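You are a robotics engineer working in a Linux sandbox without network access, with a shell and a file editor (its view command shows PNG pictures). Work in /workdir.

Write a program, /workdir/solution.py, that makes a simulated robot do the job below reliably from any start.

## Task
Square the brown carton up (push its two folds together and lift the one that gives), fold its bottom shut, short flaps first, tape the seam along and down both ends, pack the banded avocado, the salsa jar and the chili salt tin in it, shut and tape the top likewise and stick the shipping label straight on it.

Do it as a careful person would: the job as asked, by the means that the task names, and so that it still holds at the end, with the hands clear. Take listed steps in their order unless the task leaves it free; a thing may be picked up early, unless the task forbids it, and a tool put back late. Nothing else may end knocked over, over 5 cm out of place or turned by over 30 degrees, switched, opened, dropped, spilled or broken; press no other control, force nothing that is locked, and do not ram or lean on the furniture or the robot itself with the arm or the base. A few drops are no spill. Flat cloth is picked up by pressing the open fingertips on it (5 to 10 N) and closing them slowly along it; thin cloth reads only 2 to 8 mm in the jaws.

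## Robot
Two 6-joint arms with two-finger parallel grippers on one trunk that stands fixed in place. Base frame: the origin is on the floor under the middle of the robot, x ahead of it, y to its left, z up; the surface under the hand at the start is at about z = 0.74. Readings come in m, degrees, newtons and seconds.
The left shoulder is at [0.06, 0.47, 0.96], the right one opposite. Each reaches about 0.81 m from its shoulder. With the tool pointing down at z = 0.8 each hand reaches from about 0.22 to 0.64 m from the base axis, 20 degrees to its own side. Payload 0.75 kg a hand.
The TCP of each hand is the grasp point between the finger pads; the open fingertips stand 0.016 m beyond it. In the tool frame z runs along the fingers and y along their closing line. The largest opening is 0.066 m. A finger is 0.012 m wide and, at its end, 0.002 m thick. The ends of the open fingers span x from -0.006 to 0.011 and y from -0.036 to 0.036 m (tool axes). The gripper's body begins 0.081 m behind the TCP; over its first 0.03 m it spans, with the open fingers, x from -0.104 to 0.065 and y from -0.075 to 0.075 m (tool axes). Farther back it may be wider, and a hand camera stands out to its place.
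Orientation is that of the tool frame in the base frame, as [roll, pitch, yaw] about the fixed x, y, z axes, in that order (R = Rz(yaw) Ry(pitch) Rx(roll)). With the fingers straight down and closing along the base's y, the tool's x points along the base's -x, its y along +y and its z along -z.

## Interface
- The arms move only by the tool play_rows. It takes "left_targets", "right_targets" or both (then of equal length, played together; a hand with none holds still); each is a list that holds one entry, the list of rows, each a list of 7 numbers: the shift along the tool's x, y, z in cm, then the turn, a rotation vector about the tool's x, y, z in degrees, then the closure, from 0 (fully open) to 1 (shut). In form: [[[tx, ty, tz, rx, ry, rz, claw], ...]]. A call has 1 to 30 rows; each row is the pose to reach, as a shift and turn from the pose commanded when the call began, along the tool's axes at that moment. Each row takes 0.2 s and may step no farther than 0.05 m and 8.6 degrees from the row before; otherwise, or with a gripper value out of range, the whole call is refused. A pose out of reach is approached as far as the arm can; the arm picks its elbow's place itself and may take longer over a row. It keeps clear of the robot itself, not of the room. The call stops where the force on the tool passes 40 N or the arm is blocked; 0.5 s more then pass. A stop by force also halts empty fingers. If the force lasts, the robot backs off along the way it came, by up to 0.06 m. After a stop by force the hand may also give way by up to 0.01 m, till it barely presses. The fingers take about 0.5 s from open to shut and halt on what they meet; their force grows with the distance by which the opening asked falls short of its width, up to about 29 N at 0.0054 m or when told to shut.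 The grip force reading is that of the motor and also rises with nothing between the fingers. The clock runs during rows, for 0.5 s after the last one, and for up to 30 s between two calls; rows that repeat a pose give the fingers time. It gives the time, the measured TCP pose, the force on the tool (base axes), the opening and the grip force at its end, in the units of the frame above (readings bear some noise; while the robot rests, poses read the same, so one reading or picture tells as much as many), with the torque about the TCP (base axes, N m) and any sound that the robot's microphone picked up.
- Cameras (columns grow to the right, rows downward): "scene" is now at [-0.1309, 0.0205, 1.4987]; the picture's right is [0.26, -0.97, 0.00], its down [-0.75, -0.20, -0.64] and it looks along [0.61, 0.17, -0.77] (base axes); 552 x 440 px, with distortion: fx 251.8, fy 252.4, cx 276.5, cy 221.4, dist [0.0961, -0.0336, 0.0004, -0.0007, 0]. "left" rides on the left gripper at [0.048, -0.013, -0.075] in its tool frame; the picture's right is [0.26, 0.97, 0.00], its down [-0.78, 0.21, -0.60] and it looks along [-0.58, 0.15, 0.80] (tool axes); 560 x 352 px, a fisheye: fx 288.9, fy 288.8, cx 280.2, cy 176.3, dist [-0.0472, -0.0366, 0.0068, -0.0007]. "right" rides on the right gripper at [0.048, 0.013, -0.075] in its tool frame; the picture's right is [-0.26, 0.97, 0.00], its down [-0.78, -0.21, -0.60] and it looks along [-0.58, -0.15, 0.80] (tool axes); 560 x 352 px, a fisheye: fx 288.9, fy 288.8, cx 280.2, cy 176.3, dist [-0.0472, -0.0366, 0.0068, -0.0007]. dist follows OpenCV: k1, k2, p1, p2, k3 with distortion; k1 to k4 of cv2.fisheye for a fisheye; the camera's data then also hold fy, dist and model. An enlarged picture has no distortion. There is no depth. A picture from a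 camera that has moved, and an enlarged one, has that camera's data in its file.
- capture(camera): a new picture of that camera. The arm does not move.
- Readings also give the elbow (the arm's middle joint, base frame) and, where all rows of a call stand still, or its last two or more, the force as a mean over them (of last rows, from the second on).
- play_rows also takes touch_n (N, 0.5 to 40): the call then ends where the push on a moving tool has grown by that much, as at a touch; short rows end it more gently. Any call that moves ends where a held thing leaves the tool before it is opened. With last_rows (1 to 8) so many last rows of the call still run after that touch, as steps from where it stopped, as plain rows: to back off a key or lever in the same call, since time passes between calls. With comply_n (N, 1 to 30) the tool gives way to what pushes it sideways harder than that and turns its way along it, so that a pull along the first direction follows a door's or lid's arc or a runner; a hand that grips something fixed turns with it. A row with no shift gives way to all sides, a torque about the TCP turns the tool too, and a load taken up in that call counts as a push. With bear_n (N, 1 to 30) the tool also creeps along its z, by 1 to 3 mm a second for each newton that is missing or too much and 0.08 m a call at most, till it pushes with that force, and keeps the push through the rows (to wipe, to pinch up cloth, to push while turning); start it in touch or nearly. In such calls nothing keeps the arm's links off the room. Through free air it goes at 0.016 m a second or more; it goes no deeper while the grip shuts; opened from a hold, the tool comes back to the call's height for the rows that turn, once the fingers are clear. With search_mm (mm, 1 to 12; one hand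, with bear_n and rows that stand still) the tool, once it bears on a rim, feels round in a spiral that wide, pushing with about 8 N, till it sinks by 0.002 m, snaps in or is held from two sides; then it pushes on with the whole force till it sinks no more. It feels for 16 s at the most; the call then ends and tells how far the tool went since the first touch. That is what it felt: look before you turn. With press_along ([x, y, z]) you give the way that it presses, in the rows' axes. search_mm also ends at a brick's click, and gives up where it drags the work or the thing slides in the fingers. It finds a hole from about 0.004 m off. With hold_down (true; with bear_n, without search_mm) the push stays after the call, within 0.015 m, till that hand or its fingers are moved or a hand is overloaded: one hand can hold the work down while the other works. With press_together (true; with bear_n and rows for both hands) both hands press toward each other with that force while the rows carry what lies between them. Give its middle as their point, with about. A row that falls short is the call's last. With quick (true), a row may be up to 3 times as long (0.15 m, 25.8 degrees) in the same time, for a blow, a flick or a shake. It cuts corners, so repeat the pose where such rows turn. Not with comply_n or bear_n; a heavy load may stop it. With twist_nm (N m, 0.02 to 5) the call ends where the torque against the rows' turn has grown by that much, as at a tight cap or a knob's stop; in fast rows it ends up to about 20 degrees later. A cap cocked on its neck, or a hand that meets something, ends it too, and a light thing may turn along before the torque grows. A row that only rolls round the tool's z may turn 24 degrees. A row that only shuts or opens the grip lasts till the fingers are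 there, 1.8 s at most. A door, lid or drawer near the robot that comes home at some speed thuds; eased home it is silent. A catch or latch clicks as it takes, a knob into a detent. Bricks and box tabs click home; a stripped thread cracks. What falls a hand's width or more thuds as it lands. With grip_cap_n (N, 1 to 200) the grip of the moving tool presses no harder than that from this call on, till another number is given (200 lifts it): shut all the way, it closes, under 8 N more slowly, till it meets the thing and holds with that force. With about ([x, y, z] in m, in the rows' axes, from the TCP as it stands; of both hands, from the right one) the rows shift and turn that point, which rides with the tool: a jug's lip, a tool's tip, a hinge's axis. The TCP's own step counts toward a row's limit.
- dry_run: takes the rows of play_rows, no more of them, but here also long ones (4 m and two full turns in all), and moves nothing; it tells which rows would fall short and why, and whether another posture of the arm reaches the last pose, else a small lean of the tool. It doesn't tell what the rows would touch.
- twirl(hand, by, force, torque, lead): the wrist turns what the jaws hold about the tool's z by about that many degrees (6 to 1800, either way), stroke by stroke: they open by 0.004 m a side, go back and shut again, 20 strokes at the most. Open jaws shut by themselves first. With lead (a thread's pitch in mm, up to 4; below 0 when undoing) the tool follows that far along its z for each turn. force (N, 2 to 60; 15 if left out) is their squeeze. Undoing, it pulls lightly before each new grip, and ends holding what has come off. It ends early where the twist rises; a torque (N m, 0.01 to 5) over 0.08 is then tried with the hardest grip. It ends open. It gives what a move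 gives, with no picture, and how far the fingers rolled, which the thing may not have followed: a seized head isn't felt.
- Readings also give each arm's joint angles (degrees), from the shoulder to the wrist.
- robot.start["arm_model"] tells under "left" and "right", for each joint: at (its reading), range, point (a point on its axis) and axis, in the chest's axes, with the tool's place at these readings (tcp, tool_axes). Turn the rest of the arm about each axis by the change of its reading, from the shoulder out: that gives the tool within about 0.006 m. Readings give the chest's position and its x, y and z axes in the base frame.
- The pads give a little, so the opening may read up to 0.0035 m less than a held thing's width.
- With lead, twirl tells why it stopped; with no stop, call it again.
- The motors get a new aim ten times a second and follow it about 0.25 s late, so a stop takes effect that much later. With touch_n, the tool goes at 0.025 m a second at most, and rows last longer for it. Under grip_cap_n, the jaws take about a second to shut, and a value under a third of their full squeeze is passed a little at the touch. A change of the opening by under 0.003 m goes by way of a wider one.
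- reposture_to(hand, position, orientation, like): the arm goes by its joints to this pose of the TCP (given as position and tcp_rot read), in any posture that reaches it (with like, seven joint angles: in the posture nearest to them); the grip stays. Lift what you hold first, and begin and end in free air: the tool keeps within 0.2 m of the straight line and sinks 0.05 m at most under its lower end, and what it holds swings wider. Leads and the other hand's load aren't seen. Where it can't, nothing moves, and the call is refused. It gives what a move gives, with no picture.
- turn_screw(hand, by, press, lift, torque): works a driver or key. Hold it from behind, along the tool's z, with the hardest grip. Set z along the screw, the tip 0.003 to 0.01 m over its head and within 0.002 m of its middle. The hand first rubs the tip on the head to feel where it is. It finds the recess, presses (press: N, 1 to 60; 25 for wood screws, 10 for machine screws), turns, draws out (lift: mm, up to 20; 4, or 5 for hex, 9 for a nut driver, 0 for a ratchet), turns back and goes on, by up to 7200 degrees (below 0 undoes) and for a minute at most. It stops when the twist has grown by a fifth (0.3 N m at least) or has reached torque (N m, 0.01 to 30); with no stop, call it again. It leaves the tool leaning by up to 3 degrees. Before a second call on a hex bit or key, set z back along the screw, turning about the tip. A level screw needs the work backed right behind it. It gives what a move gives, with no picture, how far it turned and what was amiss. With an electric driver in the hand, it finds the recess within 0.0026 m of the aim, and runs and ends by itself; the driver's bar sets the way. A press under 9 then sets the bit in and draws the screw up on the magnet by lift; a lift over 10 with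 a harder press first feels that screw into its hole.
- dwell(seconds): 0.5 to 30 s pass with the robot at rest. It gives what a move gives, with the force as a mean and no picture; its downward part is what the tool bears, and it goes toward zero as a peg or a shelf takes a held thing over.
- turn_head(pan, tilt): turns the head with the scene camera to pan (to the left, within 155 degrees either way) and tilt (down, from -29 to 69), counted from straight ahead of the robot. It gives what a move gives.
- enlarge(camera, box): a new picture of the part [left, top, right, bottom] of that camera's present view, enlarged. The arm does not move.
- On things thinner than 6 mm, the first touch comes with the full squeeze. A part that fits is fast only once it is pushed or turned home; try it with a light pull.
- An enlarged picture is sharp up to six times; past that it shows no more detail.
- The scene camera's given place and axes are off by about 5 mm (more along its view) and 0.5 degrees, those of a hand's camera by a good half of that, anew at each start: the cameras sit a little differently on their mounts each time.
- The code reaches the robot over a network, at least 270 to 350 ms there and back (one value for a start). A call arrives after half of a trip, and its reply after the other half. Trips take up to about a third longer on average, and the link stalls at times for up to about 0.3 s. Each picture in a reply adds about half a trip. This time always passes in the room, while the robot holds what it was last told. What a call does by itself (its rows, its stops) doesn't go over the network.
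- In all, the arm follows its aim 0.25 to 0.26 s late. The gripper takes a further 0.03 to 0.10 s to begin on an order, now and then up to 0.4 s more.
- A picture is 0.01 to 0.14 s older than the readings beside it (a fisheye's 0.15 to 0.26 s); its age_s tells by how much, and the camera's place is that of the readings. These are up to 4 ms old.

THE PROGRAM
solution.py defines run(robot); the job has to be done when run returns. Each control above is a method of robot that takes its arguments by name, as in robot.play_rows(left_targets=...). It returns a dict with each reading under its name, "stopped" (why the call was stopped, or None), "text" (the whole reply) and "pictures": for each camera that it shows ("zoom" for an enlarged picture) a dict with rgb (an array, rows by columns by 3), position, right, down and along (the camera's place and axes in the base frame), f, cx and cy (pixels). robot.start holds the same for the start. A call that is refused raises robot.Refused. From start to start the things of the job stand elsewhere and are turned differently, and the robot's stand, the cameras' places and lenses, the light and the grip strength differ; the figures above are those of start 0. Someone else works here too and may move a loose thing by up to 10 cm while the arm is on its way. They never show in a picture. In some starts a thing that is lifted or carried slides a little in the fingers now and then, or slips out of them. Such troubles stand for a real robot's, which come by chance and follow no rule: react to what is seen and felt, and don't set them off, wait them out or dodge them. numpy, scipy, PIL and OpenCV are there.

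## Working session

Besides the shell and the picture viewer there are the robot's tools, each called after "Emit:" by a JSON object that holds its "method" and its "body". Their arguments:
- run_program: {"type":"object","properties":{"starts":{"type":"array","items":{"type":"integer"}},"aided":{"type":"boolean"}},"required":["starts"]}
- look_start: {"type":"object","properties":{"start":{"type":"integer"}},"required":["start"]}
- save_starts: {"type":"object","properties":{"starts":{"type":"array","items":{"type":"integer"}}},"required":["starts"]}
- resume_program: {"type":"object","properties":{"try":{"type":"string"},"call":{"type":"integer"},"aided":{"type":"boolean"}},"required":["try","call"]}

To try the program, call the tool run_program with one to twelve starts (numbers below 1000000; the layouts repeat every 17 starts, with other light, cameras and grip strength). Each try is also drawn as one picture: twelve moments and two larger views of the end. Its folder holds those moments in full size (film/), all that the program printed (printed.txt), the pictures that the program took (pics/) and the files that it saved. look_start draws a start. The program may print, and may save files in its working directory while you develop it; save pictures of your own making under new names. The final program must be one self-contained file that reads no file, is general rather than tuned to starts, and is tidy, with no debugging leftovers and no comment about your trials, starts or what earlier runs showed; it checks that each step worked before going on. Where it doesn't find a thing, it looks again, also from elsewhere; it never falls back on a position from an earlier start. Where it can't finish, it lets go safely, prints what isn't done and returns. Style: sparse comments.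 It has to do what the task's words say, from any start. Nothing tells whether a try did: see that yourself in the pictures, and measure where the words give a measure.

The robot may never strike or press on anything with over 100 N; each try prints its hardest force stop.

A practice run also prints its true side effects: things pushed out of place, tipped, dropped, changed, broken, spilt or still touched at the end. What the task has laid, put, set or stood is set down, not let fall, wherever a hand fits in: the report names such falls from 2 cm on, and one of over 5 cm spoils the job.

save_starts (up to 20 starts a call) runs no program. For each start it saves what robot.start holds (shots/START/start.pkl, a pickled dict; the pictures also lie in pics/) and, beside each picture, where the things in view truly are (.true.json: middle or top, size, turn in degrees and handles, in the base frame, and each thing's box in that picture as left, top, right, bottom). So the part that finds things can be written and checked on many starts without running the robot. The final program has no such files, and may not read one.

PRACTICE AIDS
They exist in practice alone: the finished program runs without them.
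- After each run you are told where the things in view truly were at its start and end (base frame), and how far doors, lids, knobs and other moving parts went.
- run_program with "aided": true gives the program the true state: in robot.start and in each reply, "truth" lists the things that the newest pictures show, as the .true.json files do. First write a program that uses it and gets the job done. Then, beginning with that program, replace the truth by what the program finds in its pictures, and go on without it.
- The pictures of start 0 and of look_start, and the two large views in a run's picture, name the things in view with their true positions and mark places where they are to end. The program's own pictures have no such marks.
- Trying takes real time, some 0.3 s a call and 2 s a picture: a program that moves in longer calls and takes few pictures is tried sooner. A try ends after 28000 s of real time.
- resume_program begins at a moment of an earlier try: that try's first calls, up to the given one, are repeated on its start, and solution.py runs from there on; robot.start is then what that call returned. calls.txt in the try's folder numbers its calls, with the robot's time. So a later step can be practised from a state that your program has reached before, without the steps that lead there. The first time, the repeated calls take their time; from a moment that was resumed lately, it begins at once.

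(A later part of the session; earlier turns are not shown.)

```bash
cd /workdir && cat src/10_core.py
```

```text
import copy
from collections import namedtuple
from itertools import accumulate, product

import cv2
import numpy as np
from scipy.optimize import least_squares
from scipy.spatial.transform import Rotation

X, Y, Z = np.eye(3)
HANDS = ('left', 'right')
TABLE, CEILING = 0.74, 0.84
TIP = np.array([0.0038, 0, 0.0163])
JAWS = 0.066


class Failed(Exception):
    pass


class Slipped(Failed):
    def __init__(self, hand, place):
        super().__init__(f'what the {hand} hand carried slipped out')
        self.hand, self.place = hand, place


# ---------------------------------------------------------------- geometry

def vec(*v):
    return np.array(v, float)


def norm(v):
    return float(np.linalg.norm(v))


def unit(v):
    return np.asarray(v, float) / norm(v)


def turn(rotvec):
    return Rotation.from_rotvec(rotvec, degrees=True).as_matrix()


def rotvec(R):
    return Rotation.from_matrix(R).as_rotvec(degrees=True)


def rz(angle):
    return turn(Z * angle)


def cos(angle):
    return np.cos(np.radians(angle))


def sin(angle):
    return np.sin(np.radians(angle))


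def heading(v):
    return float(np.degrees(np.arctan2(v[1], v[0])))


def wrap(angle, period=360):
    return (angle + period / 2) % period - period / 2


def soft(error, scale):
    """Residuals that count less and less beyond scale."""
    return error / (1 + (error / scale) ** 2) ** 0.25


def tool(azimuth, tilt, roll=0):
    """Fingers lean by tilt from straight down toward azimuth; at roll 0 they close level."""
    return rz(azimuth) @ turn(-Y * tilt) @ np.diag([-1., 1, -1]) @ rz(roll)


def at_tip(point, R, gap=None, push=None):
    return np.asarray(point, float) - R @ TIP, R, gap, push


# ---------------------------------------------------------------- arms

SHOULDER = {'left': vec(0.06, 0.47, 0.96), 'right': vec(0.06, -0.47, 0.96)}
SENSE = {'left': vec(-1, 1, 1, -1, 1, -1), 'right': np.ones(6)}
LOW, HIGH = vec(-175, -104, 2, -175, -105, -175), vec(175, 70, 178, 175, 126, 175)
STIFFNESS, FRICTION = vec(75, 260, 260, 55, 110, 20), vec(0.05, 0.7, 0.5, 0.2, 0.2, 0.15)
UPPER_ARM, FOREARM, HAND = vec(0.05955, 0, 0.3), 0.3, 0.1996
FLANGE = turn(Y * 90)
ASIDE, PARKED = vec(0, -30, 115), vec(0, -30, 115, 0, 85, 0)


def forward(hand, q):
    """TCP, tool axes and Jacobian at the joint angles q."""
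    q = q * SENSE[hand]
    waist = rz(q[0])
    fore = waist @ turn(Y * (q[1] + q[2] - 90))
    rolled = fore @ turn(X * q[3])
    bent = rolled @ turn(Y * q[4])
    base = SHOULDER[hand]
    elbow = base + waist @ turn(Y * q[1]) @ UPPER_ARM
    wrist = elbow + fore[:, 0] * FOREARM
    p = wrist + bent[:, 0] * HAND
    axes = np.array([Z, waist[:, 1], waist[:, 1], fore[:, 0], rolled[:, 1], bent[:, 0]])
    arms = p - np.array([base, base, elbow, wrist, wrist, wrist])
    return p, bent @ turn(X * q[5]) @ FLANGE, np.c_[np.cross(axes, arms), axes].T * SENSE[hand]


def inverse(hand, p, R, near=None):
    """Joint angles for a pose (the wrist posture nearest to near), or None beyond reach."""
    d = p - R[:, 2] * HAND - SHOULDER[hand]
    upper, span = norm(UPPER_ARM), norm(d)
    if not 0.05 < span < upper + FOREARM:
        return None
    crank = np.degrees(np.arctan2(UPPER_ARM[0], UPPER_ARM[2]))
    inner = np.degrees(np.arccos((upper ** 2 + FOREARM ** 2 - span ** 2) / (2 * upper * FOREARM)))
    lift = np.degrees(np.arctan2(np.hypot(d[0], d[1]), d[2])
                      - np.arccos((upper ** 2 + span ** 2 - FOREARM ** 2) / (2 * upper * span)))
    arm = [heading(d), lift - crank, 180 - inner + crank]
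    M = (rz(arm[0]) @ turn(Y * (arm[1] + arm[2] - 90))).T @ R @ FLANGE.T
    a, b, c = np.degrees([np.arctan2(M[1, 0], -M[2, 0]), np.arccos(np.clip(M[0, 0], -1, 1)),
                          np.arctan2(M[0, 1], M[0, 2])])
    q = vec(*arm, a, b, c) * SENSE[hand]
    return q if near is None else min(q, flipped(q), key=lambda q: np.abs(q - near).sum())


def flipped(q):
    return vec(*q[:3], wrap(q[3] + 180), -q[4], wrap(q[5] + 180))


def in_range(q, margin=0):
    return q is not None and (q > LOW + margin).all() and (q < HIGH - margin).all()


def between(a, b, t):
    return a[0] + t * (b[0] - a[0]), a[1] @ turn(t * rotvec(a[1].T @ b[1]))


def joint_way(hand, a, b):
    """Poses on the straight way between the joint angles a and b."""
    fine = [forward(hand, a + t * (b - a))[:2] for t in np.linspace(0, 1, 21)]
    rows = max(max(norm(q - p) / 0.034, norm(rotvec(R.T @ S)) / 6.5) for (p, R), (q, S) in zip(fine, fine[1:]))
    return [forward(hand, a + t * (b - a))[:2] for t in np.linspace(0, 1, int(20 * rows) + 2)[1:]]


def posture(hand, way, now=None):
    """The first joint angles with which the arm follows way best, and its least margin (degrees) on it."""
    poses = way[:1]
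    for a, b in zip(way, way[1:]):
        n = int(max(norm(b[0] - a[0]) / 0.04, norm(rotvec(a[1].T @ b[1])) / 10)) + 1
        poses += [between(a, b, k / n) for k in range(1, n + 1)]
    plain = [inverse(hand, *pose[:2]) for pose in poses]
    if any(q is None for q in plain):
        return None, -180
    options = []
    for first in (plain[0], flipped(plain[0])):
        qs = [first]
        for q in plain[1:]:
            qs.append(min(q, flipped(q), key=lambda q: np.abs(q - qs[-1]).sum()))
        qs = np.array(qs)
        jump = np.abs(np.diff(qs, axis=0)).max(initial=0)
        options.append((first, min((qs - LOW).min(), (HIGH - qs).min(), qs[:, 2].min() - 12, 60 - jump)))
    return max(options, key=lambda o: o[1] if now is None else min(o[1], 15) - np.abs(o[0] - now).max() / 100)


def lattice(*spans):
    """Points (m) that fill a box given by its three spans in mm."""
    ticks = [np.linspace(a, b, int(np.ceil(abs(b - a) / 16)) + 1) for a, b in spans]
    return np.stack(np.meshgrid(*ticks), -1).reshape(-1, 3) / 1000


HAND_BODY = np.vstack([lattice((-18, 18), (-76, 76), (-70, -100)), lattice((45, 65), (-23, 23), (-65, -85)),
                       lattice((-80, -55), (-21, 21), (-86, -86)), lattice((-110, -80), (-21, 21), (-92, -138)),
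                       lattice((-35, 35), (-35, 35), (-110, -190))])
FINGER = np.vstack([lattice(xs, ys, (z, z)) for xs, ys, z in (
    ((-1.5, 9.1), (0.7, 0.7), 16.3), ((-6.5, 11.4), (2, 7.5), 2), ((-11.6, 13.6), (3, 14), -12),
    ((-19, 20), (4, 18), -30), ((-26, 26), (5, 22), -48))])


def hand_points(p, R, gap=None):
    finger = FINGER + Y * (JAWS if gap is None else gap) / 2
    return p + np.vstack([HAND_BODY, finger, finger * vec(1, -1, 1)]) @ R.T


def stretch(hand, p, R):
    return norm(p - R[:, 2] * HAND - SHOULDER[hand])


def within_reach(hand, p, R, most=0.585):
    while stretch(hand, p, R) > most:
        p = p + unit((SHOULDER[hand] - p + R[:, 2] * HAND) * vec(1, 1, 0)) * 0.005
    return p, R


def box_distance(excess):
    return np.linalg.norm(np.maximum(excess, 0), axis=-1) + np.minimum(excess.max(-1), 0)


class Block:
    """A box whose upright edges may be rounded."""

    def __init__(self, centre, axes, size, rounding=0):
        self.centre, self.axes, self.half, self.rounding = centre, axes, np.asarray(size) / 2, rounding
        self.top = centre[2] + np.abs(axes[2]) @ self.half

    def distance(self, points):
        d = np.abs((points - self.centre) @ self.axes) - self.half
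        return box_distance(np.stack([box_distance(d[..., :2] + self.rounding) - self.rounding, d[..., 2]], -1))


TABLE_TOP = Block(vec(0.5, 0, TABLE - 0.1), np.eye(3), (1, 2, 0.2))
TRUNK = Block(vec(-0.15, 0, 1), np.eye(3), (0.4, 0.4, 2))


def sag_torque(hand, q):
    """Joint torques of that part of the arm's weight which its motors leave uncompensated."""
    p, R, J = forward(hand, q)
    waist, wrist = rz(q[0] * SENSE[hand][0]), p - R[:, 2] * HAND
    elbow = SHOULDER[hand] + waist @ turn(Y * q[1]) @ UPPER_ARM
    pivots = np.array([SHOULDER[hand]] * 2 + [elbow] + [wrist] * 3)
    masses = ((0.46, 0.6 * elbow + 0.4 * SHOULDER[hand], 2), (0.42, 0.62 * wrist + 0.38 * elbow, 3),
              (0.48, wrist + R[:, 2] * 0.11, 6))
    return sum(9.81 * m * (np.cross(c - pivots, Z) * J[3:].T).sum(1) * (np.arange(6) < n) for m, c, n in masses)


class Arm:
    """Where an arm is wanted (goal, jaws, push) and what its soft joints have to be told for that."""

    def __init__(self, hand):
        self.hand, self.offset, self.drag, self.trim = hand, np.zeros(6), np.zeros(6), np.zeros(6)
        self.push, self.goal, self.command, self.jaws, self.q, self.aim = np.zeros(3), None, None, None, None, None
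        self.unload()

    def unload(self):
        self.load, self.lever, self.held, self.put_back = (0, np.zeros(3)), TIP, np.zeros((0, 3)), None

    def told(self, q, push):
        p, R, J = forward(self.hand, q)
        weight = Z * 9.81 * self.load[0]
        wrench = np.r_[push + weight, np.cross(R @ self.lever, push) + np.cross(R @ self.load[1], weight)]
        aim = q + np.degrees((J.T @ wrench + sag_torque(self.hand, q)) / STIFFNESS) + self.trim
        if self.aim is not None:
            self.drag = np.clip(self.drag + 12 * (aim - self.aim), -FRICTION, FRICTION)
        self.q, self.aim = q, aim
        return np.clip(aim + self.drag - self.offset, LOW + 1, HIGH - 1)


class Rig:
    """The two arms in true coordinates."""

    def __init__(self, robot):
        self.robot, self.reply, self.sounds = robot, robot.start, []
        self.tallest, self.side = TABLE_TOP, -0.68
        self.arms = {h: Arm(h) for h in HANDS}
        self.adopt(*HANDS)
        for h, arm in self.arms.items():
            arm.jaws = self.gap(h)

    def call(self, name, **args):
        reply = getattr(self.robot, name)(**args)
        if 'left_position' in reply:
            self.reply = reply
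        self.sounds += (reply.get('heard') or '').split(', ')
        return reply

    def reading(self, hand):
        R = Rotation.from_euler('xyz', self.reply[hand + '_tcp_rot'], degrees=True).as_matrix()
        return np.array(self.reply[hand + '_position']), R

    def joints(self, hand):
        coarse = np.delete(np.array(self.reply[hand + '_joint angles'], float), 2)
        p, R, J = forward(hand, coarse)
        seen_p, seen_R = self.reading(hand)
        error = np.r_[seen_p - p, np.radians(rotvec(seen_R @ R.T)) * 0.05]
        J = J * vec(1, 1, 1, 0.05, 0.05, 0.05)[:, None]
        return coarse + np.degrees(np.linalg.solve(J.T @ J + 1e-2 * np.eye(6), J.T @ error))

    def pose(self, hand):
        return forward(hand, self.joints(hand) + self.arms[hand].offset)[:2]

    def tip(self, hand):
        p, R = self.pose(hand)
        return p + R @ TIP

    def goal(self, hand):
        return self.arms[hand].goal

    def force(self, hand):
        return np.array(self.reply[hand + '_contact_force'])

    def gap(self, hand):
        return self.reply[hand + '_finger_gap']

    def holds(self, hand, width, tolerance=0.009):
        return abs(self.gap(hand) - width) < tolerance

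    def adopt(self, *hands):
        """After a stop the robot holds the measured poses as its commands."""
        for hand, arm in ((h, self.arms[h]) for h in hands):
            arm.command, arm.goal, arm.push = self.reading(hand), self.pose(hand), np.zeros(3)
            arm.q, arm.aim, arm.drag = self.joints(hand) + arm.offset, None, np.zeros(6)

    def halt(self, hand):
        """Makes the measured pose the command, where the robot has not done so itself."""
        self.adopt(hand)
        self.call('reposture_to', hand=hand, position=self.reply[hand + '_position'],
                  orientation=self.reply[hand + '_tcp_rot'], like=self.reply[hand + '_joint angles'])

    def reposture(self, hand, p, R, like=None):
        arm, q = self.arms[hand], inverse(hand, p, R, like)
        if not in_range(q):
            raise Failed(f'the {hand} hand cannot reach {np.round(p, 2)}')
        before, arm.trim, arm.push = (arm.command, arm.goal, arm.q), np.zeros(6), np.zeros(3)
        q = arm.told(q, arm.push)
        arm.command, arm.goal = forward(hand, q)[:2], (np.array(p, float), R)
        angles = Rotation.from_matrix(arm.command[1]).as_euler('xyz', degrees=True)
        try:
            trouble = self.call('reposture_to', hand=hand, position=arm.command[0].tolist(), orientation=angles.tolist(),
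                                like=np.insert(q, 2, 0).tolist())['stopped']
        except self.robot.Refused as refusal:
            arm.command, arm.goal, arm.q = before
            raise Failed(f'the {hand} arm found no way ({refusal})')
        if trouble:
            self.adopt(*HANDS)
        self.check_loads()
        if trouble:
            raise Failed(f'the {hand} arm was stopped on its way')

    def check_loads(self):
        for hand, arm in self.arms.items():
            if arm.load[0] and (self.gap(hand) < 0.01 or 'left the tool' in (self.reply['stopped'] or '')):
                p, R = self.pose(hand)
                place = p + R @ arm.load[1]
                arm.unload()
                raise Slipped(hand, place)

    def body(self, hand, way):
        """Points of the hand and of what it holds, in all the poses of way."""
        return np.vstack([np.vstack([hand_points(*pose[:3]), pose[0] + self.arms[hand].held @ pose[1].T]) for pose in way])

    def raised(self, hand, p, R):
        """The pose lifted over everything on the table; far from the carton less, if that is hard on the wrist."""
        points = self.body(hand, [(p, R)])
        high, low = (within_reach(hand, p + Z * max(0, top - points[:, 2].min()), R, 0.596)
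                     for top in (max(CEILING + 0.015, self.tallest.top + 0.027), CEILING + 0.015))
        points[:, 2] = self.tallest.centre[2]
        return low if self.tallest.distance(points).min() > 0.05 and posture(hand, [high, (p, R)])[1] < 0 else high

    def room(self, hand, way):
        """Margins of the hand to the things on the table, the wall, the carton and the trunk, and of the wrist to the waist's axis."""
        points = self.body(hand, way)
        wrist = min(norm((p - R[:, 2] * HAND - SHOULDER[hand])[:2]) for p, R in way)
        return vec(points[:, 2].min() - CEILING, points[:, 1].min() - self.side,
                   self.tallest.distance(points).min() - 0.02, TRUNK.distance(points).min(), 3 * (wrist - 0.06))

    def route(self, hand, q):
        """Stops on the way to the joint angles q that leave the hand room; the wrist flips aside."""
        now, best = self.arms[hand].q, (-1, None)
        least = np.minimum(0, self.room(hand, [forward(hand, end)[:2] for end in (now, q)]) - 0.002)
        leaves, arrivals = ([[]] + [[end + by] for by in (vec(40, 0, 0, 0, 0, 0), vec(0, -25, 0, 0, 0, 0))] for end in (now, q))
        asides = [[]] * int(now[4] * q[4] > 0) \
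            + [[np.r_[ASIDE + X * waist, wrist] for wrist in (now[3:], q[3:])] for waist in (0, 20, 40)]
        for stops in sorted((leave + aside + arrive + [q] for aside in asides for leave in leaves for arrive in arrivals),
                            key=len):
            room = min(self.room(hand, [pose for a, b in zip([now] + stops, stops) for pose in joint_way(hand, a, b)]) - least)
            if room > best[0] + 0.003:
                best = room, stops
            if room > 0:
                break
        return best[1]

    def swing(self, hand, q):
        arm, stops = self.arms[hand], self.route(hand, q)
        arm.trim = np.zeros(6)
        for stop in stops:
            if arm.q[4] * stop[4] < 0:
                straight = arm.q + (stop - arm.q) * arm.q[4] / (arm.q[4] - stop[4])
                before, after = (np.r_[straight[:4], 15 * np.sign(a[4]), straight[5]] for a in (arm.q, stop))
                self.follow(hand, before)
                self.reposture(hand, *forward(hand, after)[:2], after)
            self.follow(hand, stop)

    def follow(self, hand, q):
        arm = self.arms[hand]
        self.play({hand: [(*pose, arm.jaws, np.zeros(3)) for pose in joint_way(hand, arm.q, q)]})
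        if np.abs(self.joints(hand) + arm.offset - q).max() > 6 or norm(self.lag(hand)) > 0.014:
            self.reposture(hand, *forward(hand, q)[:2], q)

    def rise(self, hand):
        p, R = self.raised(hand, *self.goal(hand))
        if norm(p - self.goal(hand)[0]) > 0.001 or self.arms[hand].push.any():
            self.move(**{hand: (p, R)})

    def enter(self, hand, way):
        """Goes over everything to the first pose of way, in the posture that suits the rest of it."""
        q, margin = posture(hand, [self.raised(hand, *way[0][:2])] + way, self.arms[hand].q)
        if margin < 0:
            raise Failed(f'the {hand} hand cannot work at {np.round(way[0][0], 2)}')
        self.rise(hand)
        self.swing(hand, q)
        return self.move(**{hand: way[0]})

    def park(self, *hands):
        for hand in hands:
            if np.abs(self.arms[hand].q - PARKED).max() > 1:
                self.rise(hand)
                self.swing(hand, PARKED)

    def commands(self, rows):
        """What the arms are told for rows, split up where a step would be too long."""
        told = {h: [] for h in rows}
        for row in zip(*rows.values()):
            before = {h: self.arms[h].command for h in rows}
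            for h, (p, R, jaws, push) in zip(rows, row):
                arm = self.arms[h]
                arm.goal, arm.jaws, arm.push = (p, R), jaws, push
                arm.command = forward(h, arm.told(inverse(h, *within_reach(h, p, R, 0.603), arm.q), push))[:2]
            n = 1 + int(max(max(norm(self.arms[h].command[0] - p) / 0.048, norm(rotvec(R.T @ self.arms[h].command[1])) / 8.3)
                            for h, (p, R) in before.items()))
            for h, arm in ((h, self.arms[h]) for h in rows):
                told[h] += [(*between(before[h], arm.command, k / n), arm.jaws) for k in range(1, n + 1)]
        return told

    def play(self, rows, **options):
        """Plays rows of (TCP, axes, jaw gap, push) per hand; tells whether all of them ran."""
        for h in rows:
            for p, R, *_ in rows[h]:
                if stretch(h, p, R) > 0.62:
                    raise Failed(f'the {h} hand cannot reach {np.round(p, 2)}')
        start = {h: self.arms[h].command for h in rows}
        ran = self.send(start, self.commands(rows), options)
        self.check_loads()
        return ran

    def send(self, start, told, options):
        for first in range(0, len(next(iter(told.values()))), 30):
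            args = {}
            for h in told:
                p0, R0 = told[h][first - 1][:2] if first else start[h]
                args[h + '_targets'] = [[[*(R0.T @ (p - p0) * 100).tolist(), *rotvec(R0.T @ R).tolist(),
                                          float(np.clip(1 - jaws / JAWS, 0, 1))]
                                         for p, R, jaws in told[h][first:first + 30]]]
            reply = self.call('play_rows', **args, **options)
            if reply['stopped'] or 'now the measured' in reply['text']:
                self.adopt(*(HANDS if reply['stopped'] else told))
                return False
            if 'out of reach' in reply['text']:
                for h in told:
                    self.halt(h)
                return False
        return True

    def move(self, step=0.025, swing=6, rows=1, **args):
        """Straight moves through waypoints (TCP, axes, gap, push) per hand; None keeps the first three."""
        ways = {h: args.pop(h) for h in HANDS if h in args}
        ways = {h: w if isinstance(w, list) else [w] for h, w in ways.items()}
        now = {h: (*self.goal(h), self.arms[h].jaws, self.arms[h].push) for h in ways}
        path = {h: [] for h in ways}
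        for k in range(max(map(len, ways.values()))):
            then, n = {}, rows
            for h, way in ways.items():
                given = (*(way[k] if k < len(way) else ()), None, None, None, None)
                then[h] = [old if new is None else new for old, new in zip((*now[h][:3], np.zeros(3)), given)]
                n = max(n, np.ceil(norm(then[h][0] - now[h][0]) / step), np.ceil(norm(then[h][3] - now[h][3]) / 5),
                        np.ceil(norm(rotvec(now[h][1].T @ then[h][1])) / swing))
            for h in ways:
                (p0, R0, g0, f0), (p1, R1, g1, f1) = now[h], then[h]
                for t in np.arange(1, n + 1) / n:
                    path[h].append((p0 + t * (p1 - p0), R0 @ turn(t * rotvec(R0.T @ R1)),
                                    g0 + t * (g1 - g0), f0 + t * (f1 - f0)))
            now = then
        return self.play(path, **args)

    def shift(self, hand, by, push=None, **options):
        return self.move(**{hand: (self.goal(hand)[0] + by, None, None, push)}, **options)

    def settle(self, *hands, tolerance=0.0015):
        """Trims the commands until hands that are in free air stand at their goals."""
        for _ in range(3):
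            off = [h for h in hands if norm(self.goal(h)[0] - self.pose(h)[0]) > tolerance]
            for h in off:
                arm = self.arms[h]
                arm.trim += 0.8 * (arm.q - self.joints(h) - arm.offset)
            if not off or not self.move(**{h: () for h in off}):
                break

    def lag(self, hand):
        return self.goal(hand)[0] - self.pose(hand)[0]

    def feel(self, hand, way, force, most, step=0.004):
        """Steps along way until the hand gets no farther, then rests there with that force."""
        push, forces = self.arms[hand].push, []
        for k in range(int(most / step)):
            before = self.pose(hand)[0]
            free = self.shift(hand, way * step, push, step=0.004)
            forces.append(-self.force(hand) @ way)
            if not free or k and ((self.pose(hand)[0] - before) @ way < step / 4 or forces[-1] > max(forces[0], 4) + 13):
                self.shift(hand, -way * (self.lag(hand) @ way), push + way * force)
                return True
        return False

    def pinch(self, hand):
        self.move(**{hand: (None, None, 0)}, rows=5)
        self.move(**{hand: ()}, rows=2)
        return self.gap(hand)

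    def release(self, hand, gap=JAWS):
        self.arms[hand].unload()
        self.move(**{hand: (None, None, gap)}, rows=4)
```

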